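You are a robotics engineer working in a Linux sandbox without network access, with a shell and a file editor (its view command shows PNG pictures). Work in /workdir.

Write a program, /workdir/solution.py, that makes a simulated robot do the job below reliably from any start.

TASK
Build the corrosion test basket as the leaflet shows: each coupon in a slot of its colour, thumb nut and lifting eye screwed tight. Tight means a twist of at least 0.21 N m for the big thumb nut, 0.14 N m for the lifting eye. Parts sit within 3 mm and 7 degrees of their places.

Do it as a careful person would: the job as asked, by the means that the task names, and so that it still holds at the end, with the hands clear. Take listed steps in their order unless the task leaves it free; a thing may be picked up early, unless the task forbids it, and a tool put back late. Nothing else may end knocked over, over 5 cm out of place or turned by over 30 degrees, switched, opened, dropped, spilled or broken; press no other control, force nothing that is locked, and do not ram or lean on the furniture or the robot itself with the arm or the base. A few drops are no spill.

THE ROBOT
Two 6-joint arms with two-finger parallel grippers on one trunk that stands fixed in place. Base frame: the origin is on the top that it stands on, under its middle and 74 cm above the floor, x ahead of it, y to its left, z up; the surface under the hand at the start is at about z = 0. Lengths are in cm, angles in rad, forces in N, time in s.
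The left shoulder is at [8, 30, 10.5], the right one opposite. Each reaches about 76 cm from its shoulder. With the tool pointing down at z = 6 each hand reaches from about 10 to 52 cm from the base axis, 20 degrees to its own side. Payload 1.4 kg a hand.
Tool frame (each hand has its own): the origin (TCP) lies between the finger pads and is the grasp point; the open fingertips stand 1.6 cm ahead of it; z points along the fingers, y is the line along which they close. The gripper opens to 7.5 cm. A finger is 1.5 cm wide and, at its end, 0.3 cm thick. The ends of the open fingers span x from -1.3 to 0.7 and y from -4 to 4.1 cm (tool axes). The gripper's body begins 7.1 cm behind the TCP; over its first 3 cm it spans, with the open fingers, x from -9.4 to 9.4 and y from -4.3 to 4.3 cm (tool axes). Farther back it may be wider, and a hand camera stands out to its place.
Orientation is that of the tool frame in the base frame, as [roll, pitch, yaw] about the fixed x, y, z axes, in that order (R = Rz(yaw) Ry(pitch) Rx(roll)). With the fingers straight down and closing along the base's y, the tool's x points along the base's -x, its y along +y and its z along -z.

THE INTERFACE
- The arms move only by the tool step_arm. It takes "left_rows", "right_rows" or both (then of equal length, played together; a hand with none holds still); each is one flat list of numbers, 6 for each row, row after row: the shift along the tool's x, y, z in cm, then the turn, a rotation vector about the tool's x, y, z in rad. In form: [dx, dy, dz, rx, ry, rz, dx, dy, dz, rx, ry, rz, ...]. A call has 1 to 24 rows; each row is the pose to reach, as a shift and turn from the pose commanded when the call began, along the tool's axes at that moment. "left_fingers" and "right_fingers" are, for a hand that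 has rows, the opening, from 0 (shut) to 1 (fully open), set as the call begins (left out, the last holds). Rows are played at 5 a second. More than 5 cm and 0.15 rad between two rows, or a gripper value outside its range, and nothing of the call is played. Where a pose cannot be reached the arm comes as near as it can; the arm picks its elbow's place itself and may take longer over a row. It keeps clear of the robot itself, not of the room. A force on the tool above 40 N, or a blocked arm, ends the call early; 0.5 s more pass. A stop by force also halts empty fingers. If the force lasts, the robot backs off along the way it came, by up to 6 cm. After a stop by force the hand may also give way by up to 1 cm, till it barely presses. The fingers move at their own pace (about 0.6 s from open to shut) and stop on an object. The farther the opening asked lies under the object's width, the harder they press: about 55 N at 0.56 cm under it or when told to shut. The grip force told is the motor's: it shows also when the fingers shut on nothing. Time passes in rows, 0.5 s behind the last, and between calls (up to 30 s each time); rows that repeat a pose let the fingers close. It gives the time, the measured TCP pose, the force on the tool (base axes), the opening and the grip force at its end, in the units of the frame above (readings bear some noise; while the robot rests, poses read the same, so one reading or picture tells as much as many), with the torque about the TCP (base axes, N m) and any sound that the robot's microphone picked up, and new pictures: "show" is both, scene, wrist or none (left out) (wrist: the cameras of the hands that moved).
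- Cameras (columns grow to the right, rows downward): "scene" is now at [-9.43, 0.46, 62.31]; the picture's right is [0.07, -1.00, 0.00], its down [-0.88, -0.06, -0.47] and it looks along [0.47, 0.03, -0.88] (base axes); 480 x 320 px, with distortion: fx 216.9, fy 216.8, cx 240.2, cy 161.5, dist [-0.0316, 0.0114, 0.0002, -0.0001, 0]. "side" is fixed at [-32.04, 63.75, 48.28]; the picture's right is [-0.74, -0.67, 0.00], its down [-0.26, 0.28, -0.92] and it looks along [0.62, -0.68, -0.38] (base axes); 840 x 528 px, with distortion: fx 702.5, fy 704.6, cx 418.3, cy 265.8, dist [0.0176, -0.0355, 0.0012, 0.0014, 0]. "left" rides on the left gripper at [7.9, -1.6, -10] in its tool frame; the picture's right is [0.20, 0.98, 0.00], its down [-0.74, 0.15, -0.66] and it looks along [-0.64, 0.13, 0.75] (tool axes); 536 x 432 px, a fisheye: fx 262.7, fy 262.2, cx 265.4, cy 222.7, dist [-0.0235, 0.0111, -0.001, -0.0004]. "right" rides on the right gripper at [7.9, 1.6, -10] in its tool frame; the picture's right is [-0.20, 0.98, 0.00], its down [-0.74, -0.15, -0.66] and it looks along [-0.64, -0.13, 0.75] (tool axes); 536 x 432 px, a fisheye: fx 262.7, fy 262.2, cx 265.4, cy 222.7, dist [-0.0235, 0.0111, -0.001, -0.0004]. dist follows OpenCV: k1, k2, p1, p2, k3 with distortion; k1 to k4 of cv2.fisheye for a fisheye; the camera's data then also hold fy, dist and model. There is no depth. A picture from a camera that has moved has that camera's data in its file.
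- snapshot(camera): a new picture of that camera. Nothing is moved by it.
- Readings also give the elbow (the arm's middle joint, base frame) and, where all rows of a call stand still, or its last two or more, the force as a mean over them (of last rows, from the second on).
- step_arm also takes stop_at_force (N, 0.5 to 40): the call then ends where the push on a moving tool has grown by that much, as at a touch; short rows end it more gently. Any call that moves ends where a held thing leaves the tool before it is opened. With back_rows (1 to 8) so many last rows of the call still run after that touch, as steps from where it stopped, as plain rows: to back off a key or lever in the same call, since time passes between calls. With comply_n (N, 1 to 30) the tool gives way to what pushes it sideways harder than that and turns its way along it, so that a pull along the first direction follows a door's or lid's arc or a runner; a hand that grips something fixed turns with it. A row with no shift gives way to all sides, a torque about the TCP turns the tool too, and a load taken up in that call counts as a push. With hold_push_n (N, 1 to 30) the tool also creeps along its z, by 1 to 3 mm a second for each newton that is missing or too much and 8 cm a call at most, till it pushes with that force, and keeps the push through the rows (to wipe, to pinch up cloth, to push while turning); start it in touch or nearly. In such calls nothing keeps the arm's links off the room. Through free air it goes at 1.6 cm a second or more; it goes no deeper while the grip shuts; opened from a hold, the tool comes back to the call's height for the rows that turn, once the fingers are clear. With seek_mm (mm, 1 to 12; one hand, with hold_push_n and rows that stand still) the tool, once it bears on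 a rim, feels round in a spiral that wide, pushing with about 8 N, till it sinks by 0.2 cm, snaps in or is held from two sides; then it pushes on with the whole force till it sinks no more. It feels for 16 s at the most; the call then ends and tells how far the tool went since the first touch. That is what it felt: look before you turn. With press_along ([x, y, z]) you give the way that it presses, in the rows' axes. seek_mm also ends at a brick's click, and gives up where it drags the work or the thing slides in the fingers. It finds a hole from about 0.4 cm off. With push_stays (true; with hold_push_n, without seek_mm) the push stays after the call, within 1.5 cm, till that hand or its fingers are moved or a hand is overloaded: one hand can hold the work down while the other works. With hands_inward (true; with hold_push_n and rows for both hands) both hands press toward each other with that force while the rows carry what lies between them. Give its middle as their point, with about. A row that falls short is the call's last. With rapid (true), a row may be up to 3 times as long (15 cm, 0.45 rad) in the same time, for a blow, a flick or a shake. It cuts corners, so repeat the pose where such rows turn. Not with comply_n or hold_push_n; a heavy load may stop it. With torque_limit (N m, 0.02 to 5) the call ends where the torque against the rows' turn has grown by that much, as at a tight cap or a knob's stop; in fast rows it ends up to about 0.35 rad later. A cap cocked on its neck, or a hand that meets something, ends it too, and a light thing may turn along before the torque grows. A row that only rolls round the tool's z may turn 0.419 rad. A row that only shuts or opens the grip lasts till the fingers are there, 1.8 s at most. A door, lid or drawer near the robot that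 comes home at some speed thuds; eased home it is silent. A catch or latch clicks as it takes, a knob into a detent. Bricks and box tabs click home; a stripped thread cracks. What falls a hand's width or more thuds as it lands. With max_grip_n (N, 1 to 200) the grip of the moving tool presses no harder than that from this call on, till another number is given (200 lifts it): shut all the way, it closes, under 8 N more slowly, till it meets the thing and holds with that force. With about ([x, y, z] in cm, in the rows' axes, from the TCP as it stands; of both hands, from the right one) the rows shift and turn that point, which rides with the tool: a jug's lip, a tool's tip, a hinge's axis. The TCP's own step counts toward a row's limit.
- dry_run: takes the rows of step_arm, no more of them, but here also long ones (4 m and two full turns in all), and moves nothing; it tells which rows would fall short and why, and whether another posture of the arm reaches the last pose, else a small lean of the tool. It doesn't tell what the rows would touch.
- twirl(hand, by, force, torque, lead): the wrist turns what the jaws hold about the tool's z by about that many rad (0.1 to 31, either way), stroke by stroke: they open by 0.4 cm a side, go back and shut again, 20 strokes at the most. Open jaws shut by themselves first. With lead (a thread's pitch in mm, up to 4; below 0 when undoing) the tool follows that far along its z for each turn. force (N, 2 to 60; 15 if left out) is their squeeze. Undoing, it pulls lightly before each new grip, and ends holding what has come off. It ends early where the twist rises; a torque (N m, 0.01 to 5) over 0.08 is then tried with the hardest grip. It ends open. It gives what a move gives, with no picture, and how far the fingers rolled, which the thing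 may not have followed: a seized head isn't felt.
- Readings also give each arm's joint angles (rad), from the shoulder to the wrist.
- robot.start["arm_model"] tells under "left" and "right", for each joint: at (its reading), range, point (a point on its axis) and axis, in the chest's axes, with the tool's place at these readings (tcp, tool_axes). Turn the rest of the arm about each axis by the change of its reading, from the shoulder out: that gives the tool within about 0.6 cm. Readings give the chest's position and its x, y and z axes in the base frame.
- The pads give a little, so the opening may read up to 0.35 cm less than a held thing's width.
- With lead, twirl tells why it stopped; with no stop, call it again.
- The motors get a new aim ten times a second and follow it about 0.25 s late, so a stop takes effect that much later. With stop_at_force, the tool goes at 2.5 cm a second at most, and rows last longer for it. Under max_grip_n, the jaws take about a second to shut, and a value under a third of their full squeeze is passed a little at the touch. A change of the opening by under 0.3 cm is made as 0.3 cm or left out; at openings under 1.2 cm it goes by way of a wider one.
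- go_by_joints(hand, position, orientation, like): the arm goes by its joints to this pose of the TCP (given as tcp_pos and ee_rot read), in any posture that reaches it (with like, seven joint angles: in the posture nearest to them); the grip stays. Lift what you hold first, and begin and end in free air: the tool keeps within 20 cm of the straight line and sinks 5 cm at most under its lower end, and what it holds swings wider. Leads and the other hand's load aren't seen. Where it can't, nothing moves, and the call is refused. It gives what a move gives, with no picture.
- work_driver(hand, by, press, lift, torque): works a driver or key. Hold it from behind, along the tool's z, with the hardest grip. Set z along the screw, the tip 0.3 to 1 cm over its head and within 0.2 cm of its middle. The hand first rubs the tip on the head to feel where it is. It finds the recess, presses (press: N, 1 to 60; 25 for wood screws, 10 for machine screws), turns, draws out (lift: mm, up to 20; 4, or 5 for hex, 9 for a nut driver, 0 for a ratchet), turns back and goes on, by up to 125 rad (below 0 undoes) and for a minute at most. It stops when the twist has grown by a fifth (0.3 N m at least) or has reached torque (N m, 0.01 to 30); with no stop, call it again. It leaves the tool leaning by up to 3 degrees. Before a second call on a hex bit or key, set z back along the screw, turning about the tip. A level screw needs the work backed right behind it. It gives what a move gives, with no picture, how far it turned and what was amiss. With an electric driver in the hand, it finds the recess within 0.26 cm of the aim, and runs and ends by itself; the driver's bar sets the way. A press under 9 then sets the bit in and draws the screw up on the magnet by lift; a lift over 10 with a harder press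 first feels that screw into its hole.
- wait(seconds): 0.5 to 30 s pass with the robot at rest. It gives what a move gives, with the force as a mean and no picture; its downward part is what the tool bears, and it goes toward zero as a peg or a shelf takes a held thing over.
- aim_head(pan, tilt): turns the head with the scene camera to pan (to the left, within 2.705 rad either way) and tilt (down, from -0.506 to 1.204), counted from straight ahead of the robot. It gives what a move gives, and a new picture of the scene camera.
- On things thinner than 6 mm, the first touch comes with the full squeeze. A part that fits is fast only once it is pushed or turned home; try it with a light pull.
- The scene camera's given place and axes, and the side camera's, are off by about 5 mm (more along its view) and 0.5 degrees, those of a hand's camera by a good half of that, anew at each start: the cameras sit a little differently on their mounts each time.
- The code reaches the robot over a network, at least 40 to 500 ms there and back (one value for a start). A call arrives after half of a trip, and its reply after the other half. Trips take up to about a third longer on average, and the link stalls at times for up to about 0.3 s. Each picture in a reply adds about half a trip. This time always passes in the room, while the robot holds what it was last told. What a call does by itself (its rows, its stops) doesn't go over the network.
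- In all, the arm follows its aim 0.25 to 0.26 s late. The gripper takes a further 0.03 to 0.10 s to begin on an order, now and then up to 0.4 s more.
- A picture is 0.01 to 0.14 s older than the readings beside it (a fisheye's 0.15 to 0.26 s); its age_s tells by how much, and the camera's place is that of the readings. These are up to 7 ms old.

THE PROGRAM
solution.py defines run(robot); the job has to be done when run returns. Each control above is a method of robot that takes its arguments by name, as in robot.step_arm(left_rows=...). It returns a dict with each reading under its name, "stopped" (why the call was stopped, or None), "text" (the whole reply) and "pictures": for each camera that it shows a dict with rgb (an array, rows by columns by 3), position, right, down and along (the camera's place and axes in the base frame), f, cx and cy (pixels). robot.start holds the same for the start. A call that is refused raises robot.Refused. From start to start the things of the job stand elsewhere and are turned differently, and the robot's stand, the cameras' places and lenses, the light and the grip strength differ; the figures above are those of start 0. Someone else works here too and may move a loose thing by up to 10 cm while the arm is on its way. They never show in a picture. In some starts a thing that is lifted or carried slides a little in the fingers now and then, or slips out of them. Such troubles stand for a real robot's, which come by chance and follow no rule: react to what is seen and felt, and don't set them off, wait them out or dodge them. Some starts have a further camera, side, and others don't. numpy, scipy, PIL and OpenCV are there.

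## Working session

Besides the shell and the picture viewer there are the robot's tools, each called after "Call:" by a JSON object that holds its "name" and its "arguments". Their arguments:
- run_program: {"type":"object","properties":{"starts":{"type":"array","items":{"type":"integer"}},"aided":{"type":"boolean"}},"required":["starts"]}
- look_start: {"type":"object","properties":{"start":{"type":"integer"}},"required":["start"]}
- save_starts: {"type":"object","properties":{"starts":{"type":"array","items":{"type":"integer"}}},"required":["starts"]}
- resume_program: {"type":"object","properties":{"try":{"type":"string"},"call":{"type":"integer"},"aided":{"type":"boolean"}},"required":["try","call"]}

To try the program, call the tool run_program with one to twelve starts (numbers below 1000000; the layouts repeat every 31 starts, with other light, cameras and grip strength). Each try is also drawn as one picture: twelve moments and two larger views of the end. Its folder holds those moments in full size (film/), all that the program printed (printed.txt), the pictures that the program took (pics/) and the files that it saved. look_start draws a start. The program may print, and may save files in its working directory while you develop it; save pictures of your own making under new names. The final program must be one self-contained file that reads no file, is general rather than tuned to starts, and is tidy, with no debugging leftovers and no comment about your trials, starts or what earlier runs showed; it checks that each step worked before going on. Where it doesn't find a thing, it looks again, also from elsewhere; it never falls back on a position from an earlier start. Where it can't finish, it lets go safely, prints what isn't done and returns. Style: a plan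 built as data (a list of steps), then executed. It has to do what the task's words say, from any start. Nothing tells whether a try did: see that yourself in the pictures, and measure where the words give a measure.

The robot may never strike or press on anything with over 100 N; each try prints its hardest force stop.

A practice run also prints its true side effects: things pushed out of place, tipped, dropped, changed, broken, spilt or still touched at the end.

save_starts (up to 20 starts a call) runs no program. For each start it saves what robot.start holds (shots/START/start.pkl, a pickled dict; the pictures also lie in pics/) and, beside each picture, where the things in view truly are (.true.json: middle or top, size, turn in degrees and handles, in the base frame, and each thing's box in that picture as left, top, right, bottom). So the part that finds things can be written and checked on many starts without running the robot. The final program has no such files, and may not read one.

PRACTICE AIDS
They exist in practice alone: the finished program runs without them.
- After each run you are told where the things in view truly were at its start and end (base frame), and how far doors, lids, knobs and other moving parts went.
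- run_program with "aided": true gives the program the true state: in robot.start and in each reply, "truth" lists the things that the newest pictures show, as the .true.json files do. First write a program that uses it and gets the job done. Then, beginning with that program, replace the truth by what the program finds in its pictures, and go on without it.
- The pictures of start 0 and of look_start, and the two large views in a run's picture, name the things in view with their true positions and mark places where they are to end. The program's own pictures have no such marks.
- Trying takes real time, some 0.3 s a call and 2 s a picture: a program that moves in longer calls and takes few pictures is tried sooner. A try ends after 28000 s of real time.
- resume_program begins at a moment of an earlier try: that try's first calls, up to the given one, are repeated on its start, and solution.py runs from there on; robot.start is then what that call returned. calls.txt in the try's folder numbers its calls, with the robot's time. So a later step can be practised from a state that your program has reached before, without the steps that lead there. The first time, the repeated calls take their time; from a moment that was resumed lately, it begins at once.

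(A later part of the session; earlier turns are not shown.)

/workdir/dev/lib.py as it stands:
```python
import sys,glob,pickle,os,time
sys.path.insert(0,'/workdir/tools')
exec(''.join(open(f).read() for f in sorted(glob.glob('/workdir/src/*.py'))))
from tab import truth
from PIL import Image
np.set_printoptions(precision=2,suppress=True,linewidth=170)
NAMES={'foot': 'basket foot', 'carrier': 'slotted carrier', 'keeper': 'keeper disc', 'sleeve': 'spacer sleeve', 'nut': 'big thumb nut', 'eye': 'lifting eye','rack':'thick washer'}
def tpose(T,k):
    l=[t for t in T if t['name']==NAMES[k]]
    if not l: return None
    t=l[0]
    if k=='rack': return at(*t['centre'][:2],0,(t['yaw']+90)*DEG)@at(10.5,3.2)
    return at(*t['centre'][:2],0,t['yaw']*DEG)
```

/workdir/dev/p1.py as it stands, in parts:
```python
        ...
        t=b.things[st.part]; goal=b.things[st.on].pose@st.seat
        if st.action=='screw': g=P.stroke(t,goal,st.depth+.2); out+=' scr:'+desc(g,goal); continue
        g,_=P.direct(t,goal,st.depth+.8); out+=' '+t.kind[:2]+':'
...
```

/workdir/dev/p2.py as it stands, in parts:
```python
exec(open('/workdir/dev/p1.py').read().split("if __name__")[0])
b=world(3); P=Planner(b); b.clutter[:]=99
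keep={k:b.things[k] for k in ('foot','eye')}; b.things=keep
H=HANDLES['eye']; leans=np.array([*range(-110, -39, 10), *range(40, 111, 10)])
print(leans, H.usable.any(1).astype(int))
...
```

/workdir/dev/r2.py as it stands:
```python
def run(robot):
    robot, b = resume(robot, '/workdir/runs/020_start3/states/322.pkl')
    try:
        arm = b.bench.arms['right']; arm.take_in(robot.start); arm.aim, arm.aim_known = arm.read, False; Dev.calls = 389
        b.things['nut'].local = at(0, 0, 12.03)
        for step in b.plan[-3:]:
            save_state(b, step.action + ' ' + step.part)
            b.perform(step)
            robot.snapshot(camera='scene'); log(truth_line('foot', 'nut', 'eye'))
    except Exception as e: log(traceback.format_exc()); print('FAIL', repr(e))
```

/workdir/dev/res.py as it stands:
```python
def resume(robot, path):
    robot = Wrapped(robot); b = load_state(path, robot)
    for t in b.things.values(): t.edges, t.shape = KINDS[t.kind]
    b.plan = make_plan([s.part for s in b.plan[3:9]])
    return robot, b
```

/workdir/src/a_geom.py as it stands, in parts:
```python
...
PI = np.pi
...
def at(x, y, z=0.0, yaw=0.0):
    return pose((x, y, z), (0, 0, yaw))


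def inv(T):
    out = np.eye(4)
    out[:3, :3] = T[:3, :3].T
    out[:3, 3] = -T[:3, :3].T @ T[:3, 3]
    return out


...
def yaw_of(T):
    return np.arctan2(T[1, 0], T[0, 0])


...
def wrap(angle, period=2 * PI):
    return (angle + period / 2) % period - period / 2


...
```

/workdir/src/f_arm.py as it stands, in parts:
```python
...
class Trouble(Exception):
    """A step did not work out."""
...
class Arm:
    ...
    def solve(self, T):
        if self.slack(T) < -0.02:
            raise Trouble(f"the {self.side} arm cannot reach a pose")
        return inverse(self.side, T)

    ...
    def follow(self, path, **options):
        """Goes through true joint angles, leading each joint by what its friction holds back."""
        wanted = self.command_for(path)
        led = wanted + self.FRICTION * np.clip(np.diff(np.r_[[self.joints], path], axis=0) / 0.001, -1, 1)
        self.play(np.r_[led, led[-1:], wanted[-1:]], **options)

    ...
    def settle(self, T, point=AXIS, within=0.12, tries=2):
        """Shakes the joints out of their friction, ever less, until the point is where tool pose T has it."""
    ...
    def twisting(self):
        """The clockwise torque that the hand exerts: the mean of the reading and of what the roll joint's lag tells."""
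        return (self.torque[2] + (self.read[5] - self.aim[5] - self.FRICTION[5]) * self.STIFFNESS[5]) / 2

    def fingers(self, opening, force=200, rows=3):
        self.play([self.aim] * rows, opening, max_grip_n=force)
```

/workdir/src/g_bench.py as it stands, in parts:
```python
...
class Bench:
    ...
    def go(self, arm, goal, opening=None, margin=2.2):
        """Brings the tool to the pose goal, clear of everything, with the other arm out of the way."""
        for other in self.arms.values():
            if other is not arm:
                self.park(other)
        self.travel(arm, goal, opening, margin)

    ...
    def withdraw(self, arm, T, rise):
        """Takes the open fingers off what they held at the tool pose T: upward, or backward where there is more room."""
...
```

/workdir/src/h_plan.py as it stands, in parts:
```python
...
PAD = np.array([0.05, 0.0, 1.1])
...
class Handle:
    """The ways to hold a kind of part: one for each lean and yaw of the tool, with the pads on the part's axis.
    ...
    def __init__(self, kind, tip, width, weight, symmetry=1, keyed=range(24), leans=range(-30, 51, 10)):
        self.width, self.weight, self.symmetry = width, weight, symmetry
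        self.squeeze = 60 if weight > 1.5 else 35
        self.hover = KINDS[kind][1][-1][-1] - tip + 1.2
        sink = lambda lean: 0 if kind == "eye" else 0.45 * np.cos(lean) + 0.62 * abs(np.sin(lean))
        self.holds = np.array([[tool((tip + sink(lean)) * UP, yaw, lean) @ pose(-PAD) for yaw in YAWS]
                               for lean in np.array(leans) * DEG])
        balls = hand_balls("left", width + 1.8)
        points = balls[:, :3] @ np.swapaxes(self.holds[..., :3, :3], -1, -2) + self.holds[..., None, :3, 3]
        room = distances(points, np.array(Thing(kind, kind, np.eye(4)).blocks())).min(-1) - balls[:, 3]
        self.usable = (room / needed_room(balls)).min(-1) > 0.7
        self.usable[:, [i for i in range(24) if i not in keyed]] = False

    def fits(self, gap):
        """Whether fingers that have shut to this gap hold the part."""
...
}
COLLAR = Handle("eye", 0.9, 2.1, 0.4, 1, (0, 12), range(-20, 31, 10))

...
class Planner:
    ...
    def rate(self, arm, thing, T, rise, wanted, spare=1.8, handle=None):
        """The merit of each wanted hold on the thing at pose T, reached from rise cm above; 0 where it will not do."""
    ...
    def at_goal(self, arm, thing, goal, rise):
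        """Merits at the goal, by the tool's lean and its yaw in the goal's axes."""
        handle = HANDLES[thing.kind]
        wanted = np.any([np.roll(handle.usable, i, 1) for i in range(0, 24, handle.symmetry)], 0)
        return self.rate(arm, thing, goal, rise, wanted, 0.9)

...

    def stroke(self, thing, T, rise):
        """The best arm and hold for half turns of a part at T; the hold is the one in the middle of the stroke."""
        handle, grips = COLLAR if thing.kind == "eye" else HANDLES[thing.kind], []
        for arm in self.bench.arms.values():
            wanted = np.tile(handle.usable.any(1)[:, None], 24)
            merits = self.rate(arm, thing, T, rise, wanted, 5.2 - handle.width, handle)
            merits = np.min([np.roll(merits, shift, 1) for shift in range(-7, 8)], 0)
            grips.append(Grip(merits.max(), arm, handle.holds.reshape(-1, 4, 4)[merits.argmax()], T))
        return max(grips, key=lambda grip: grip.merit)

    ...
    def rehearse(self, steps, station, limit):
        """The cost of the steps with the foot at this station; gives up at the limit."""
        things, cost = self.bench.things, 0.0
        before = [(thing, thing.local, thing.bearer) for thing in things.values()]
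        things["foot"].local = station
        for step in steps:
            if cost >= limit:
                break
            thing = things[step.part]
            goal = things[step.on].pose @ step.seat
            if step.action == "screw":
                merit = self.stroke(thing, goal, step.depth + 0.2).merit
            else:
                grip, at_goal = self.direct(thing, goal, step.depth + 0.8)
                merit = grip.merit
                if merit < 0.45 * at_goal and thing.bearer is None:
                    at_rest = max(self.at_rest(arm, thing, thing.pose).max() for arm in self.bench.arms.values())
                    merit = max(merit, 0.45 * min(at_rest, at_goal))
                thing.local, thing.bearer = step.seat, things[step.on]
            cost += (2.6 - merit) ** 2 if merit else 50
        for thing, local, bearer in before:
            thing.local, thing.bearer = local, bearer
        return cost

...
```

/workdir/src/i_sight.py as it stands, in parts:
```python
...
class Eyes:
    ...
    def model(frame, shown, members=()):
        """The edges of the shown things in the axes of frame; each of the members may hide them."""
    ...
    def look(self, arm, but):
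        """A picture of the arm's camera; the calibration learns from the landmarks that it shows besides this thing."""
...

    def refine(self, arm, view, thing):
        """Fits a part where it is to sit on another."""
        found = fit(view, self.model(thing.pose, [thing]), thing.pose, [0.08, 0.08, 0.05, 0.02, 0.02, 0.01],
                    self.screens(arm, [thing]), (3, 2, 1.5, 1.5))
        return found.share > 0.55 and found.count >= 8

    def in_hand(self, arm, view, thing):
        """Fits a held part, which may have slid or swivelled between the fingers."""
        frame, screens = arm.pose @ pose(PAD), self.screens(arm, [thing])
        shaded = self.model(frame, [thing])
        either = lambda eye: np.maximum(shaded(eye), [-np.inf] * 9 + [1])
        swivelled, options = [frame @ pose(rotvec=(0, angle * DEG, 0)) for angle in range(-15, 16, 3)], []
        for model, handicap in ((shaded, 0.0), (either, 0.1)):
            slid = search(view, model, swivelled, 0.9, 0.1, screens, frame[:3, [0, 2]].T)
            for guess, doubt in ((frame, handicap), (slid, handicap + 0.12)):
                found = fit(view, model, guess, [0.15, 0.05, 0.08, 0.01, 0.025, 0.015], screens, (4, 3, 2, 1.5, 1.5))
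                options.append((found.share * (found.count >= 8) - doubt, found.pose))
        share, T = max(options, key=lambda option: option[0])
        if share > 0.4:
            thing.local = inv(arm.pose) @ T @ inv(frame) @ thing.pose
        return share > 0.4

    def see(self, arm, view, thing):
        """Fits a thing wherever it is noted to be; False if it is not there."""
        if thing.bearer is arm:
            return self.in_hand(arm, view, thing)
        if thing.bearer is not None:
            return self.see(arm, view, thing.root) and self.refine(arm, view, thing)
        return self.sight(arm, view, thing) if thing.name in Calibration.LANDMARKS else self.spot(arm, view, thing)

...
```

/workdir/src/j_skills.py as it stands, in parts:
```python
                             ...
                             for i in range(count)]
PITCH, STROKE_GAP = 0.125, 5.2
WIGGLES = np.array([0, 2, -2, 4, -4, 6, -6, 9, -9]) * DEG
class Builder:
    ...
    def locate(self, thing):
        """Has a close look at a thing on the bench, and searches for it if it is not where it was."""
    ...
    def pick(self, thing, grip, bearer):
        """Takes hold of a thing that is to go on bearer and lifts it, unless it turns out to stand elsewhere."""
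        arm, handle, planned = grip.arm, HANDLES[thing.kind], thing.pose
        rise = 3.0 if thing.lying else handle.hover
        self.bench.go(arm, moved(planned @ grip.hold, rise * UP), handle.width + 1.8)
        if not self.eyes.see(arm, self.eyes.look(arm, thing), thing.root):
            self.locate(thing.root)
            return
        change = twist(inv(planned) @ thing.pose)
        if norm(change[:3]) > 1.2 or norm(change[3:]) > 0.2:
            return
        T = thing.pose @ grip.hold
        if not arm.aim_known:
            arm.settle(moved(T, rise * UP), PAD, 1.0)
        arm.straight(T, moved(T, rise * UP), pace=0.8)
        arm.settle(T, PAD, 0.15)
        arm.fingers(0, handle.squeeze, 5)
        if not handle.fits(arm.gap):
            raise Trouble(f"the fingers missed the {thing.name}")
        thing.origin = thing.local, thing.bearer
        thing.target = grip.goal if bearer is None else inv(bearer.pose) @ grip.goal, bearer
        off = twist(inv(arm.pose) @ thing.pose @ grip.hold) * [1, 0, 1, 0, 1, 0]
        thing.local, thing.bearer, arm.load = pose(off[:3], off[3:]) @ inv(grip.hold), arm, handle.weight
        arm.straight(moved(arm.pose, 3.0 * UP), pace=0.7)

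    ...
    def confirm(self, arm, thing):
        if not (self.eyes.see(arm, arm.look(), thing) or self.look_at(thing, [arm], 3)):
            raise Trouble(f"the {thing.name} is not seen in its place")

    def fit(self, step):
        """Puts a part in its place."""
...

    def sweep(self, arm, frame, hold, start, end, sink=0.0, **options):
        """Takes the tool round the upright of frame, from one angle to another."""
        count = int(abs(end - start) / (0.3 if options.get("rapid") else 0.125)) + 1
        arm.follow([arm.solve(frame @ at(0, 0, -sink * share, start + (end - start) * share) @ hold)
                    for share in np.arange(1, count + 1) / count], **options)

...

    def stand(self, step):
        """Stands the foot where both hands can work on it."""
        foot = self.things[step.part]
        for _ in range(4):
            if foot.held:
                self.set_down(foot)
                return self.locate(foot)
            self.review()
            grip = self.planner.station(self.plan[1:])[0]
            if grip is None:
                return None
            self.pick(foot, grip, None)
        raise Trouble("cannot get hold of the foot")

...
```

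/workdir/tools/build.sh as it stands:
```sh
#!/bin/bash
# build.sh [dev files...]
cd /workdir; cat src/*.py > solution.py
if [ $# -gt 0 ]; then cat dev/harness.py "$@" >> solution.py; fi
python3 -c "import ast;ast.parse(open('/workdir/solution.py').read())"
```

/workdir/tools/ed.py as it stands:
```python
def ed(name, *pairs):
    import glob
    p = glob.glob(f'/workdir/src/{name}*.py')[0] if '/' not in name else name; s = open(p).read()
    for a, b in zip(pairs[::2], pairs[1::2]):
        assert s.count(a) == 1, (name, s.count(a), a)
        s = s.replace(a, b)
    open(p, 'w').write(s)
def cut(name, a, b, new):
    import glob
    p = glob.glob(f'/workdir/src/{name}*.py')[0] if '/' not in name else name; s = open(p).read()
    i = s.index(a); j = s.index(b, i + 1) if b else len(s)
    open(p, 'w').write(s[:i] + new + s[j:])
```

```bash
cd /workdir && cat > scratch/e.py <<'EOF'
from ed import *
ed('h_plan', '''        self.usable[:, [i for i in range(24) if i not in keyed]] = False
''', '''        self.usable[:, [i for i in range(24) if i not in keyed]] = False
        self.looks_down = np.array(leans)[:, None] > -35
''', 'return self.rate(arm, thing, goal, rise, wanted, 0.9)', 'return self.rate(arm, thing, goal, rise, wanted & handle.looks_down, 0.9)',
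'[*range(-110, -39, 10), *range(40, 111, 10)]', '(-110, -100, -90, -80, 80, 85, 90, 100, 110)',
'COLLAR = Handle("eye", 0.9, 2.1, 0.4, 1, (0, 12), range(-20, 31, 10))', 'COLLAR = Handle("eye", 0.8, 2.1, 0.4, 1, (0, 12), range(-10, 21, 5))\nSTROKE_GAP = 5.2',
'def stroke(self, thing, T, rise):', 'def stroke(self, thing, T):', 'T, rise, wanted, 5.2 - handle.width, handle)', 'T, 0.0, wanted, STROKE_GAP - handle.width, handle)',
'range(-7, 8)', 'range(-6, 7)', 'self.stroke(thing, goal, step.depth + 0.2)', 'self.stroke(thing, goal)')
ed('j_skills', 'PITCH, STROKE_GAP = 0.125, 5.2', 'PITCH = 0.125',
'''        rise = 3.0 if thing.lying else handle.hover
''', '''        rise, target = 3.0 if thing.lying else handle.hover, grip.goal if bearer is None else inv(bearer.pose) @ grip.goal
''', '''        thing.origin = thing.local, thing.bearer
        thing.target = grip.goal if bearer is None else inv(bearer.pose) @ grip.goal, bearer
''', '''        thing.origin, thing.target = (thing.local, thing.bearer), (target, bearer)
''')
cut('j_skills', '    def sweep(', '    def stand(', '''    def sweep(self, arm, frame, hold, start, end):
        """Takes the tool round the upright of frame, from one angle to another."""
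        angles = np.linspace(start, end, int(abs(end - start) / 0.3) + 2)[1:]
        arm.follow([arm.solve(frame @ at(0, 0, 0, angle) @ hold) for angle in angles], rapid=True)

    def screw(self, step):
        """Screws the part down in half turns, with smaller steps as the twist rises, until it is well past tight."""
        thing, base = self.things[step.part], self.things[step.on]
        grip = self.planner.stroke(thing, base.pose @ step.seat)
        if not grip.merit:
            raise Trouble(f"no hand can turn the {thing.name}")
        arm, hold, heading = grip.arm, grip.hold, np.arctan2(-grip.hold[0, 1], grip.hold[1, 1])
        angle = wrap(yaw_of(inv(step.seat) @ thing.local) - heading, PI) if thing.kind == "eye" else PI / 2
        self.bench.go(arm, base.pose @ step.seat @ at(0, 0, 0, angle) @ hold, STROKE_GAP)
        if not self.eyes.see(arm, arm.look(), base):
            self.locate(base)
            raise Trouble(f"the {base.name} is not where it was")
        frame, torque, strained = base.pose @ step.seat, 0.0, 0.0
        arm.settle(frame @ at(0, 0, 0, angle) @ hold, PAD)
        for _ in range(int(2 * step.depth / PITCH) + 8):
            arm.fingers(0, 60, 3)
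            while angle > 1e-6 - PI / 2:
                turn = min(PI / 4 if torque < 0.5 * step.torque else 0.14, angle + PI / 2)
                self.sweep(arm, frame, hold, angle, angle - turn)
                angle, torque = angle - turn, arm.twisting()
                thing.local = at(*thing.local[:3, 3], yaw_of(step.seat) + heading + angle)
                strained = (strained + turn) * (torque > 1.2 * step.torque)
                if strained > 0.2 and (torque > step.torque + 0.15 or strained > 1.0):
                    arm.fingers(STROKE_GAP, rows=2)
                    thing.local[:3, 3] = step.seat[:3, 3]
                    self.bench.withdraw(arm, arm.pose, 3.0)
                    return self.confirm(arm, thing)
            arm.fingers(STROKE_GAP, rows=2)
            self.sweep(arm, frame, hold, angle, PI / 2)
            angle = PI / 2
        raise Trouble(f"the {thing.name} does not get tight")

''')
cut('i_sight', '    def refine(', '    def in_hand(', '''    def variants(self, frame, thing):
        """The thing's edges as they are lit on the bench, and, less to be trusted, against any background."""
        lit = self.model(frame, [thing])
        return (lit, 0.0), (lambda eye: np.maximum(lit(eye), [-np.inf] * 9 + [1]), 0.1)

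    def refine(self, arm, view, thing):
        """Whether a part is seen where it is to sit on another."""
        screens, spread = self.screens(arm, [thing]), [0.08, 0.08, 0.1, 0.02, 0.02, 0.05]
        fits = ((fit(view, model, thing.pose, spread, screens, (3, 2, 1.5, 1.5)), doubt) for model, doubt in self.variants(thing.pose, thing))
        return any(found.share - doubt > (0.35 if thing.kind == "eye" else 0.48) and found.count >= 8 for found, doubt in fits)

''')
ed('i_sight', '''        shaded = self.model(frame, [thing])
        either = lambda eye: np.maximum(shaded(eye), [-np.inf] * 9 + [1])
''', '', 'in ((shaded, 0.0), (either, 0.1)):', 'in self.variants(frame, thing):')
ed('/workdir/dev/p1.py', 'P.stroke(t,goal,st.depth+.2)', 'P.stroke(t,goal)')
EOF
PYTHONPATH=tools python3 scratch/e.py; tools/build.sh dev/trace.py dev/res.py dev/r2.py; (python3 dev/p1.py 0 1 2 3 4 5 6 7 8 9 10 11 12 44 14 15 > scratch/p1a.txt 2>&1 &) ; (python3 dev/p1.py 16 17 18 19 20 21 22 23 24 25 26 27 28 29 30 > scratch/p1b.txt 2>&1 &)
```

```text
(no output)
```

Call:
{"name": "resume_program", "arguments": {"try": "020_start3", "call": 389, "aided": true}}

```text
start 3: the program ran to its end; ended at 1065 s after 142 calls; force stops 0; side effects: none; picture: runs/024_start3/film.png
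truly, at the start (base frame, cm): basket foot middle [25.1, -2.0, 7.4], turned 87.0 degrees; slotted carrier middle [20.8, 18.8, 1.8], turned -108.0 degrees; keeper disc middle [40.1, 25.0, 1.2], turned 38.0 degrees; copper coupon middle [19.9, -16.9, 3.9], turned -86.0 degrees; brass coupon middle [36.7, -15.8, 3.9], turned -86.0 degrees; steel coupon middle [28.3, -16.3, 3.9], turned -86.0 degrees; copper coupon middle [32.5, -16.0, 3.9], turned -86.0 degrees; brass coupon middle [24.1, -16.6, 3.9], turned -86.0 degrees; steel coupon middle [40.8, -15.5, 3.9], turned -86.0 degrees; guard rod middle [32.9, -22.2, 4.5], turned -86.0 degrees; guard rod middle [37.1, -22.0, 4.5], turned -86.0 degrees; guard rod middle [41.2, -21.7, 4.5], turned -86.0 degrees; spacer sleeve middle [48.1, 4.7, 2.0], turned -55.0 degrees; thick washer middle [20.3, -23.1, 3.1], turned -86.0 degrees; big thumb nut middle [44.6, -5.8, 0.7], turned -91.0 degrees; lifting eye middle [35.5, -34.6, 0.8], turned -84.0 degrees
truly, at the end (base frame, cm): basket foot middle [16.9, -3.9, 7.4], turned 24.0 degrees; slotted carrier middle [17.0, -3.9, 3.4], turned 22.0 degrees; keeper disc middle [17.0, -3.8, 10.4], turned -98.0 degrees; copper coupon middle [20.4, -2.5, 5.5], turned -158.0 degrees; brass coupon middle [16.5, -7.5, 5.5], turned -98.0 degrees; copper coupon middle [13.7, -5.3, 5.5], turned -158.0 degrees; steel coupon middle [19.9, -6.1, 5.5], turned 142.0 degrees; guard rod middle [14.2, -7.5, 6.1], turned -22.0 degrees; guard rod middle [21.6, -4.5, 6.1], turned -66.0 degrees; big thumb nut middle [16.9, -3.9, 12.7], turned 23.0 degrees; lifting eye middle [16.9, -3.9, 16.0], turned -170.0 degrees; electrode sleeve middle [26.3, 53.5, 9.8], turned -90.0 degrees; port stopper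 middle [26.3, 49.5, 10.7], turned -90.0 degrees; dosing tip middle [26.3, 45.5, 8.1], turned -90.0 degrees; coupon holder middle [30.6, -19.2, 1.8], turned -86.0 degrees; temperature probe middle [26.3, 41.5, 8.3], turned -90.0 degrees
```

```bash
cd /workdir && W=190 tools/S.sh 024_start3 "fit eye" 2>/dev/null | head -120; ls; wc -l src/*; cat tools/S.sh tools/L.sh
```

```text
[399 819.1] STATE 399 fit eye
[399 819.1] fit <fit eye>
[400 819.1] ..pick eye grip(1.9 right) None
[402 825.2] fit4 sight_rack share 1.00 n 64 moved [0.2 0.18 -0.23 -0.39 0.18 -0.26]
[402 825.2] fit5 spot_eye share 0.87 n 61 moved [0.09 0.13 -0.19 -0.05 -0.01 -0.54]
[402 825.2] ...=see True right eye est [36.85 -34.95 1.22] yaw -85.2 tilt 103.0 TRUE [35.5, -34.6, 0.8] z0 -0.7 yaw -84.0 tilt 104
[405 831.9] ...=settle None miss [0.09 -0.02 -0.04] rot [-0.11 -0.2 0.26] droop [1 0 -2 0 -1 1]
[406 834.1] ...=fingers None tcp [33.99 -35.17 1.59] lean 3 gap 3.18 F [0.6 0.8 -0.7] lag [-1 0 -3 2 -2 0]
[407 836.2] ..=pick None tcp [33.9 -35.19 4.42] lean 3 gap 3.18 F [1.4 -0.5 -0.5] lag [3 -8 -4 0 -3 1]
[407 836.2] ..set_down eye
[410 842.7] fit6 in_hand_eye share 0.67 n 43 moved [-0.04 -0.02 -0.07 0.2 0.11 -0.29]
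[410 842.7] fit7 in_hand_eye share 0.64 n 41 moved [0.06 -0.02 -0.06 0.2 0.02 -0.33]
[410 842.7] fit8 in_hand_eye share 0.60 n 39 moved [-0.06 -0.04 -0.05 0.14 -0.31 -0.98]
[410 842.7] fit9 in_hand_eye share 0.60 n 39 moved [0.03 -0.05 -0.04 0.14 -0.38 -0.99]
[410 842.7] ...=see True right eye est [28.96 1.87 4.79] yaw 30.2 tilt 102.9 inhand [-2.88 -0. 0.47] TRUE [31.0, 0.2, 4.2] z0 2.6 yaw 31.0 tilt 103
[411 845.6] ...let_go eye
[413 847.9] ....=fingers None tcp [30.34 -0.63 1.85] lean 3 gap 3.99 F [0.3 0.1 -0.9] lag [1 0 -2 0 -2 1]
[416 855.3] fit10 sight_rack share 0.97 n 73 moved [0.16 -0.11 -0.07 0.31 0.09 0.07]
[416 855.3] fit11 spot_eye share 0.65 n 39 moved [-0.11 -0. 0.07 -0.07 -0.06 1.22]
[416 855.3] ....=see True right eye est [29.03 1.72 1.48] yaw 31.2 tilt 103.0 TRUE [31.0, 0.1, 0.9] z0 -0.8 yaw 31.0 tilt 104
[417 855.3] ..pick eye grip(1.9 right) foot
[419 860.0] fit12 sight_foot share 0.93 n 118 moved [-0. 0.01 0.03 0.14 0.05 -0.17]
[419 860.0] fit13 spot_eye share 0.86 n 56 moved [0.06 -0.09 -0.09 0.01 -0.05 0.34]
[419 860.0] ...=see True right eye est [28.97 1.67 1.32] yaw 31.6 tilt 103.0 TRUE [31.0, 0.1, 0.9] z0 -0.8 yaw 31.0 tilt 104
[422 866.6] ...=settle None miss [0.02 -0.1 0.04] rot [-0.03 -0.1 -0.03] droop [1 3 -2 -7 -1 0]
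[423 869.1] ...=fingers None tcp [30.76 -1.21 1.71] lean 18 gap 3.18 F [0.4 0.4 0.8] lag [0 4 -3 -3 0 0]
[424 871.2] ..=pick None tcp [30.79 -1.12 4.35] lean 18 gap 3.18 F [0.7 -0.6 0.2] lag [0 -11 0 -3 2 -1]
[424 871.2] .insert eye <fit eye>
[424 871.2] ..take_aim eye 0.70
[427 879.8] fit14 in_hand_eye share 0.15 n 9 moved [0.13 0.04 0.02 -0.02 -0.09 0.42]
[427 879.8] fit15 in_hand_eye share 0.25 n 16 moved [-0.01 0.02 -0.03 0.01 -0.01 -0.01]
[427 879.8] fit16 in_hand_eye share 0.60 n 35 moved [0.08 -0.01 -0.03 -0.05 0.06 1.53]
[427 879.8] fit17 in_hand_eye share 0.60 n 35 moved [0.08 -0.01 -0.03 -0.05 0.06 1.53]
[427 879.8] ...=see True right eye est [16.89 -4.24 16.55] yaw -171.1 tilt 1.4 inhand [3.18 0.07 1.39] TRUE [17.6, -3.8, 19.0] z0 16.6 yaw -167.0 tilt 1
[427 879.8] fit18 sight_foot share 0.85 n 34 moved [-0.09 0.13 0.01 0.27 0.36 -1.21]
[427 879.8] ...=see True right foot est [16.24 -4.43 0.03] yaw 23.1 tilt 0.4 TRUE [17.1, -3.9, 7.4] z0 0.0 yaw 26.0 tilt 0
[430 886.2] ..=settle None miss [-0.07 -0.04 -0.13] rot [-0.01 0.2 0.4] droop [0 1 -1 -3 0 6]
[431 888.3] ..=push_to 0.77 to -0.30 rel [-0.06 -0.09 0.47 -0.65 1.16 0.62] F [-1.4 0.2 1.2]
[432 889.7] ..=push_to 0.04 to 1.50 rel [0.08 -0.02 1.54 -0.09 0.02 0.22] F [-0.7 0. 0.5]
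[432 889.7] ..take_aim eye 0.70
[434 891.2] fit19 in_hand_eye share 0.17 n 10 moved [0.09 0.02 0.02 0.02 -0.06 -0.26]
[434 891.2] fit20 in_hand_eye share 0.23 n 14 moved [0.02 0.01 0.01 0. 0.13 -0.38]
[434 891.2] fit21 in_hand_eye share 0.57 n 33 moved [-0.01 -0.02 -0. -0.21 0.72 0.57]
[434 891.2] fit22 in_hand_eye share 0.54 n 31 moved [0.08 -0.02 -0.07 -0.06 -1.13 0.7]
[434 891.2] ...=see True right eye est [16.97 -4.55 16.34] yaw -172.0 tilt 1.2 inhand [3.18 0.08 1.34] TRUE [17.6, -4.0, 18.8] z0 16.3 yaw -168.0 tilt 2
[434 891.2] fit23 sight_foot share 0.84 n 37 moved [-0.11 0.09 0.01 0.31 0.2 -0.88]
[434 891.2] ...=see True right foot est [16.3 -4.42 0.01] yaw 23.2 tilt 0.3 TRUE [17.1, -3.9, 7.4] z0 0.0 yaw 26.0 tilt 0
[437 897.8] ..=settle None miss [0.01 -0.06 -0.2] rot [0.09 0.13 0.17] droop [3 2 -2 2 -3 5]
[438 899.9] ..=push_to 0.81 to -0.30 rel [0.01 -0.12 0.51 -0.74 1.23 0.7] F [0.2 -1.1 1.6]
[439 901.3] ..=push_to -0.04 to 1.50 rel [0.04 0.02 1.46 0.03 0.14 0.08] F [-1.2 -0.1 -0.9]
[440 902.6] ..=settle None miss [-0.02 0.08 0.04] rot [-0.08 0.15 0.17] droop [3 2 -2 2 -3 5]
[441 905.1] ..=push_to 1.01 to -0.30 rel [-0.28 -0.26 0.71 -1.02 2.19 0.23] F [-0.2 0.2 0.2]
[442 906.7] ..=push_to -0.25 to 1.50 rel [0.11 0.13 1.25 0.16 -0.25 -0.11] F [-1.9 -0.5 -1.]
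[443 908.0] ..=settle None miss [0.06 0.02 0.07] rot [0.16 0.04 -0.01] droop [3 2 -2 2 -3 5]
[444 910.3] ..=push_to 1.04 to -0.30 rel [-0.33 -0.19 0.74 -0.85 2.05 0.22] F [0.3 0.5 1.]
[445 911.8] ..=push_to -0.13 to 1.50 rel [0.06 0.01 1.37 0.16 -0.29 -0.23] F [0.9 -1.2 -1.]
[447 915.4] ..=settle None miss [0.05 0.02 0.03] rot [0.44 0.14 0.16] droop [1 4 0 -2 4 6]
[448 917.7] ..=push_to 0.81 to -0.30 rel [0.02 -0.1 0.51 -0.85 1.4 0.42] F [-2. -2.1 0.8]
[449 919.1] ..=push_to -0.24 to 1.50 rel [0.2 0.09 1.26 0.27 -0.22 0.29] F [-0.5 0. -2.]
[451 922.7] ..=settle None miss [-0.05 -0.05 -0.06] rot [-0.08 0.09 0.14] droop [1 4 0 -5 3 5]
dev
pics
runs
scratch
shots
solution.py
src
start0
tools
   79 src/a_geom.py
   73 src/b_kin.py
  162 src/c_vision.py
   65 src/d_fit.py
  217 src/e1_parts.py
  107 src/e2_survey.py
  184 src/f_arm.py
  157 src/g_bench.py
  243 src/h_plan.py
  167 src/i_sight.py
  334 src/j_skills.py
   30 src/k_job.py
 1818 total
#!/bin/bash
# S.sh run state-pattern [count]: log from the line that matches
W=${W:-200} /workdir/tools/L.sh $1 | awk -v p="$2" 'index($0,p){f=1} f' | grep -v "^\[[0-9. ]*\] \.*\(go \|look_at\|locate\|review\|fetch\)" | head -${3:-60}
#!/bin/bash
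# L.sh run [from-line] [count]: compact log
f=$(ls -d /workdir/runs/*$1 | tail -1)/log.txt
sed -E 's/ +/ /g; s/\[ /[/g; s/ \]/]/g; s/=route \[\[.*\]\] (left|right) to/go \1/' $f | tail -n +${2:-1} | head -${3:-1000} | cut -c1-${W:-230}
```

```bash
cd /workdir && cat scratch/p1a.txt scratch/p1b.txt | cut -c1-260; cat dev/p1.py
```

```text
0 t2 cost 2.0 [16.5  8.7] -> [18.  -1.5] l2.4(20)  ca:l2.3(-25) sl:r2.3(30) co:r2.6(5) co:r2.6(0) co:l2.1(20) co:r2.3(35) co:r2.6(5) co:r2.5(0) gu:r2.6(0) gu:r2.6(0) gu:r2.5(10) ke:l2.4(20) wa:r2.5(10) nu:r2.4(20) scr:r2.2(10) ey:r1.7(90) scr:r2.0(5)
1 t2 cost 2.4 [21.1 18.2] -> [30.  6.] l2.4(20)  ca:l2.2(-25) sl:r2.3(30) co:l2.6(5) co:r1.9(15) co:r2.3(15) co:l2.3(35) co:l2.3(35) co:r2.3(35) gu:r2.4(20) gu:r2.4(-10) gu:r2.5(-10) ke:l2.4(20) wa:l2.4(-20) nu:r2.4(20) scr:l2.1(10) ey:l2.0(80) scr:l1.9(5)
2 t2 cost 1.5 [43.4  4. ] -> [18.   1.5] l2.3(30)  ca:l2.3(-25) sl:l2.3(-30) co:r2.5(10) co:r2.6(5) co:r2.6(5) co:r2.6(0) co:r2.3(35) co:r2.3(35) gu:r2.5(10) gu:r2.5(10) gu:r2.5(0) ke:l2.4(20) wa:l2.4(-20) nu:l2.4(-20) scr:l2.2(10) ey:l1.9(85) scr:l2.0(5)
3 t2 cost 3.3 [25.1 -2. ]  ca:l2.2(-20) sl:r2.3(-30) co:r2.6(5) co:r2.6(0) co:r2.3(35) co:r2.3(35) co:r2.6(0) co:r2.6(5) gu:r2.6(0) gu:r2.6(0) gu:r2.5(10) ke:l2.4(20) wa:r2.4(-20) nu:r2.4(20) scr:r2.1(10) ey:viar2.0(3)l2.0(80) scr:r1.9(5)
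4 t2 cost 2.5 [22.8 -2.5]  ca:l2.3(-25) sl:r2.3(-30) co:r2.6(5) co:r2.6(0) co:r2.3(35) co:r2.3(35) co:r2.6(0) co:r2.3(15) gu:r2.6(0) gu:r2.6(0) gu:r2.5(10) ke:l2.4(20) wa:r2.4(20) nu:r2.4(20) scr:r2.1(10) ey:vial2.0(23)l2.0(80) scr:r2.0(5)
5 t2 cost 3.7 [22.   9.7]  ca:l2.3(-25) sl:l2.3(-30) co:r2.4(-5) co:l2.3(15) co:r2.3(35) co:r2.1(15) co:r2.3(15) co:r1.9(20) gu:r2.5(0) gu:r2.4(20) gu:r2.4(20) ke:l2.4(20) wa:l2.4(20) nu:l2.4(10) scr:l2.4(0) ey:vial1.9(7)r1.9(80) scr:l2.1(0)
6 t2 cost 1.2 [11.6 11.1] -> [16.5  7.5] l2.4(20)  ca:l2.1(-25) sl:r2.3(30) co:l2.5(10) co:l2.5(10) co:r2.5(0) co:r2.5(10) co:r2.5(10) co:r2.3(15) gu:r2.6(0) gu:r2.5(10) gu:r2.5(10) ke:l2.4(20) wa:l2.5(10) nu:l2.4(20) scr:l2.4(0) ey:r2.0(80) scr:l2.1(0)
7 t3 cost 4.1 [25.  2.] -> [18.   4.5] l2.4(20)  ca:l2.1(-25) sl:r2.3(-30) co:r2.5(10) co:r2.6(0) co:r2.3(35) co:r2.3(35) co:r2.5(10) co:r2.2(15) gu:r2.5(10) gu:r2.6(0) gu:r2.5(10) ke:l2.4(20) wa:l2.4(-20) nu:l2.4(10) scr:l2.3(0) ey:vial1.9(3)r1.9(90) scr:l2.1
8 t2 cost 4.3 [25.6 16.1] -> [28.5 12. ] l2.4(20)  ca:l2.4(-25) sl:l2.3(30) co:l2.6(5) co:l2.5(10) co:l2.3(15) co:l2.1(30) co:l2.3(35) co:r2.3(35) gu:r2.4(-20) gu:l2.3(30) gu:r2.5(-10) ke:l2.4(20) wa:l2.5(10) nu:l2.4(20) scr:l2.3(0) ey:vial2.0(-3)r2.0(80) scr:
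9 t2 cost 4.0 [33.9  2. ] -> [18.  -1.5] l2.4(20)  ca:l2.4(-25) sl:r2.3(30) co:r2.4(10) co:r2.6(5) co:l2.3(15) co:r2.3(35) co:r2.6(0) co:r2.6(5) gu:r2.6(0) gu:r2.6(0) gu:r2.5(10) ke:l2.4(20) wa:r2.5(10) nu:r2.4(20) scr:r2.2(0) ey:vial1.9(-7)l1.9(85) scr:r2.0(5
10 t1 cost 0.6 [28.6 21. ]  ca:l2.2(-25) sl:l2.3(30) co:l2.6(0) co:l2.6(0) co:l2.6(0) co:l2.5(10) co:l2.0(25) co:l2.4(-15) gu:l2.4(20) gu:l2.4(-20) gu:l2.3(30) ke:l2.4(20) wa:l2.5(10) nu:l2.4(20) scr:l2.4(0) ey:r1.9(80) scr:l2.1(0)
11 t3 cost 2.6 [36.6  0. ] -> [31.5 15. ] l2.1(-30)  ca:l2.3(-25) sl:l2.3(-30) co:l2.2(15) co:l1.9(20) co:l2.3(35) co:l2.3(40) co:r2.3(35) co:r2.3(35) gu:l2.2(50) gu:r2.3(30) gu:r2.3(40) ke:l2.4(20) wa:l2.3(30) nu:l2.4(20) scr:l2.3(0) ey:r1.9(90) scr:l2.0(5)
12 t2 cost 0.5 [22.6 -7.3]  ca:l2.0(-25) sl:r2.3(-30) co:r2.2(30) co:r2.3(35) co:r2.6(0) co:r2.6(0) co:r2.6(0) co:r2.6(0) gu:r2.6(0) gu:r2.6(0) gu:r2.5(10) ke:l2.4(20) wa:r2.5(10) nu:r2.4(-20) scr:r2.3(0) ey:r2.0(80) scr:r2.1(5)
44 t2 cost 0.9 [22.7 -3.2]  ca:l2.0(-25) sl:l2.3(30) co:r2.6(5) co:r2.6(0) co:r2.3(35) co:r2.3(35) co:r2.6(0) co:r2.4(0) gu:r2.6(0) gu:r2.6(0) gu:r2.5(10) ke:l2.4(20) wa:r2.4(10) nu:l2.4(20) scr:r2.1(0) ey:r1.9(85) scr:r2.0(5)
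14 t2 cost 2.0 [31.   3.2] -> [25.5  6. ] l2.4(20)  ca:l2.2(-25) sl:r2.3(-30) co:r2.5(-5) co:l2.3(15) co:r2.3(35) co:r2.3(15) co:r2.3(15) co:r2.3(15) gu:r2.5(-10) gu:r2.4(20) gu:r2.5(10) ke:l2.4(20) wa:l2.4(20) nu:r2.2(-20) scr:l2.2(0) ey:r1.9(90) scr:l2.0(5)
15 t2 cost 4.0 [20.   8.5] -> [15.  6.] l2.4(20)  ca:l2.2(-25) sl:l2.3(-30) co:l2.6(5) co:r2.5(10) co:r2.5(10) co:l2.3(15) co:l2.3(15) co:r2.5(-15) gu:r2.5(10) gu:r2.4(20) gu:r2.4(-10) ke:l2.4(20) wa:l2.5(10) nu:r2.2(-20) scr:l2.4(0) ey:vial1.9(13)r1.9(90) scr
16 t2 cost 3.9 [ 19.4 -10.4] -> [18. -3.] l2.4(20)  ca:l2.4(-25) sl:r2.3(30) co:r2.5(0) co:r2.3(30) co:r2.6(0) co:r2.6(0) co:r2.6(0) co:r2.5(0) gu:r2.6(0) gu:r2.6(0) gu:r2.5(10) ke:l2.4(20) wa:r2.5(10) nu:r2.3(-20) scr:r2.3(0) ey:viar2.0(-7)r2.0(80) scr:r2.1(5
17 t1 cost 0.2 [15.2  7.3]  ca:l2.2(-25) sl:l2.3(30) co:l2.3(15) co:r2.3(35) co:r2.6(0) co:r2.5(10) co:r2.5(10) co:r2.3(15) gu:r2.6(0) gu:r2.5(10) gu:r2.5(10) ke:l2.4(20) wa:l2.4(20) nu:l2.4(20) scr:l2.4(0) ey:r2.0(80) scr:l2.1(0)
18 t2 cost 0.6 [14.4  4.9]  ca:l2.0(-25) sl:l2.3(30) co:l2.1(15) co:l2.4(10) co:r2.6(0) co:r2.5(5) co:r2.5(10) co:r2.5(10) gu:r2.6(0) gu:r2.5(10) gu:r2.4(10) ke:l2.4(20) wa:l2.4(20) nu:l2.4(10) scr:l2.4(0) ey:r2.0(80) scr:l2.1(0)
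19 t2 cost 2.3 [39.8 26.1] -> [34.5 15. ] l2.4(20)  ca:l2.4(-25) sl:r2.1(40) co:l2.5(10) co:l2.3(15) co:l2.3(15) co:l2.3(30) co:l2.3(35) co:r2.3(35) gu:l2.1(30) gu:l2.3(40) gu:r2.4(20) ke:l2.4(20) wa:l2.4(20) nu:l2.4(-20) scr:l2.1(10) ey:r2.0(80) scr:l2.0(5)
20 t2 cost 1.6 [36.7 15.1] -> [27.  13.5] l2.4(20)  ca:l2.3(-25) sl:r2.3(30) co:l2.6(5) co:l2.5(5) co:l2.3(35) co:l2.3(35) co:l2.3(15) co:r2.3(35) gu:l2.4(20) gu:r2.4(-20) gu:r2.3(30) ke:l2.4(20) wa:l2.5(10) nu:l2.3(-20) scr:l2.4(0) ey:r1.9(90) scr:l2.1(0)
21 t2 cost 3.8 [25.5  1.8]  ca:l2.1(-25) sl:r2.3(-30) co:l2.1(20) co:r2.5(10) co:r2.5(10) co:r2.5(10) co:r2.6(0) co:r2.3(35) gu:r2.5(10) gu:r2.6(0) gu:r2.5(-10) ke:l2.4(20) wa:r2.4(-20) nu:l2.4(20) scr:l2.0(10) ey:vial1.9(7)l1.9(80) scr:l1.8(5)
22 t2 cost 4.0 [13.1 11.7] -> [18.   4.5] l2.4(20)  ca:l2.1(-25) sl:r2.3(30) co:r2.5(10) co:r2.6(5) co:l2.4(10) co:l2.3(15) co:r2.5(5) co:r2.3(15) gu:r2.6(0) gu:r2.6(0) gu:r2.5(10) ke:l2.4(20) wa:l2.5(10) nu:r2.4(-20) scr:l2.3(0) ey:viar2.0(7)l2.0(80) scr:l2.1
23 t2 cost 4.0 [21.8 14.6] -> [24.  10.5] l2.4(20)  ca:l2.2(-25) sl:l2.3(-30) co:l2.6(0) co:l2.6(5) co:l2.5(10) co:l2.3(35) co:l2.3(35) co:r2.3(35) gu:l2.4(20) gu:r2.4(20) gu:r2.5(-10) ke:l2.4(20) wa:l2.5(10) nu:l2.4(20) scr:l2.4(0) ey:viar1.9(23)r1.9(90) scr:
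24 t3 cost 3.5 [17.5 10.8]  ca:l1.9(-25) sl:r2.3(30) co:l2.5(10) co:l2.5(10) co:l2.5(10) co:r2.3(15) co:l2.3(30) co:l2.5(10) gu:l2.4(20) gu:r2.4(20) gu:r2.4(20) ke:l2.4(20) wa:l2.4(20) nu:l2.4(20) scr:l2.4(0) ey:vial1.9(-3)r1.9(90) scr:l2.1(0)
25 t2 cost 1.9 [17.1 11. ] -> [16.5  0. ] l2.4(20)  ca:l2.4(-25) sl:l2.3(-30) co:r2.6(5) co:r2.3(15) co:l2.5(10) co:r2.3(35) co:r2.3(15) co:l2.3(40) gu:r2.3(40) gu:r2.5(-10) gu:r2.4(20) ke:l2.4(20) wa:r2.4(10) nu:l2.4(20) scr:r2.2(10) ey:l1.8(90) scr:r2.0(5)
26 t2 cost 1.9 [22.5 20.1] -> [16.5 10.5] l2.4(20)  ca:l2.0(-25) sl:l2.3(30) co:l2.6(0) co:l2.6(0) co:l2.6(5) co:r2.3(15) co:l2.3(35) co:l2.1(20) gu:r2.4(-20) gu:r2.4(20) gu:r2.3(30) ke:l2.4(20) wa:l2.4(10) nu:r2.4(20) scr:l2.4(0) ey:r2.0(80) scr:l2.1(0)
27 t2 cost 1.9 [23. 14.] -> [25.5  9. ] l2.4(20)  ca:l2.4(-25) sl:l2.3(-30) co:r2.3(15) co:l2.3(35) co:l2.6(5) co:l2.5(10) co:l2.3(15) co:r2.2(15) gu:r2.5(-10) gu:r2.5(-10) gu:r2.4(20) ke:l2.4(20) wa:l2.5(10) nu:l2.4(20) scr:l2.3(0) ey:l1.7(90) scr:l2.0(5)
28 t2 cost 1.0 [27.8  6.6]  ca:l2.2(-20) sl:r2.3(30) co:l2.4(10) co:l2.3(15) co:r2.2(-5) co:r2.3(15) co:r2.3(15) co:l2.3(40) gu:r2.5(-10) gu:r2.4(20) gu:r2.4(-20) ke:l2.4(20) wa:l2.4(20) nu:l2.4(-20) scr:l2.1(10) ey:r2.0(80) scr:l2.0(5)
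29 t5 cost 51.0 [36.6 10.3] -> [16.5 -4.5] l2.4(20)  ca:l2.2(-25) sl:r2.2(30) co:r2.3(35) co:r2.6(0) co:r2.6(0) co:r2.6(0) co:r2.5(10) co:r2.3(35) gu:r2.6(0) gu:r2.6(0) gu:r2.4(20) ke:l2.4(20) wa:r2.5(10) nu:r2.4(20) scr:r2.4(0) ey:- scr:r2.1(0)
30 t2 cost 4.4 [37.6  9.8] -> [15. -3.] r2.3(40)  ca:l2.0(-25) sl:r2.3(30) co:l2.5(10) co:l2.5(10) co:r2.6(0) co:r2.6(5) co:r2.5(10) co:r2.3(15) gu:r2.6(0) gu:r2.6(0) gu:r2.1(10) ke:l2.4(20) wa:r2.5(10) nu:r2.4(20) scr:r2.3(0) ey:vial2.0(13)l2.0(80) scr:r2.0(0
exec(open('/workdir/dev/lib.py').read())
class R: pass
def world(s):
    r=R(); r.start=pickle.load(open(f'/workdir/shots/{s}/start.pkl','rb')); b=Bench(r); T=truth(s)
    for k in LOOKS:
        P=tpose(T,k)
        b.add(k,P,EYE_LYING if k=='eye' else None)
    S=Survey(View(r.start['pictures']['scene'])); S.explain(b.obstacles()[len(FIXTURES):],2.5)
    taken=S.mask(0.,'white')&(MAP[...,0]>42)&(np.abs(MAP[...,1])<24)
    taken=cv2.morphologyEx(taken.astype(np.uint8),cv2.MORPH_OPEN,disc(1.3)); b.clutter=CELL*cv2.distanceTransform(1-taken,cv2.DIST_L2,5)
    return b
def desc(g,T):
    if not g.merit: return '-'
    G=T@g.hold; q=inverse(g.arm.side,G); lean=np.arcsin(-G[2,0])/DEG
    return f'{g.arm.side[0]}{g.merit:.1f}({lean:.0f})'
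if __name__=='__main__':
  for s in map(int,sys.argv[1:]):
    b=world(s); P=Planner(b); steps=make_plan([f'coupon {i+1}' for i in range(6)])[1:]; t0=time.time(); foot=b.things['foot']
    g,c=P.station(steps); out=f'{s} t{time.time()-t0:.0f} cost {c:.1f} {foot.pose[:2,3]} '
    if g: foot.local=g.goal; out+=f'-> {g.goal[:2,3]} {desc(g,g.goal)} '
    for st in steps:
        t=b.things[st.part]; goal=b.things[st.on].pose@st.seat
        if st.action=='screw': g=P.stroke(t,goal); out+=' scr:'+desc(g,goal); continue
        g,_=P.direct(t,goal,st.depth+.8); out+=' '+t.kind[:2]+':'
        if g.merit<1.2 and t.bearer is None:
            d=P.detour(t,goal,st.depth+.8)
            if d.merit>g.merit: out+='via'+desc(d,t.pose); t.local=d.goal; g,_=P.direct(t,goal,st.depth+.8)
        out+=desc(g,g.goal); t.local,t.bearer=st.seat,b.things[st.on]
    print(out,flush=True)
```

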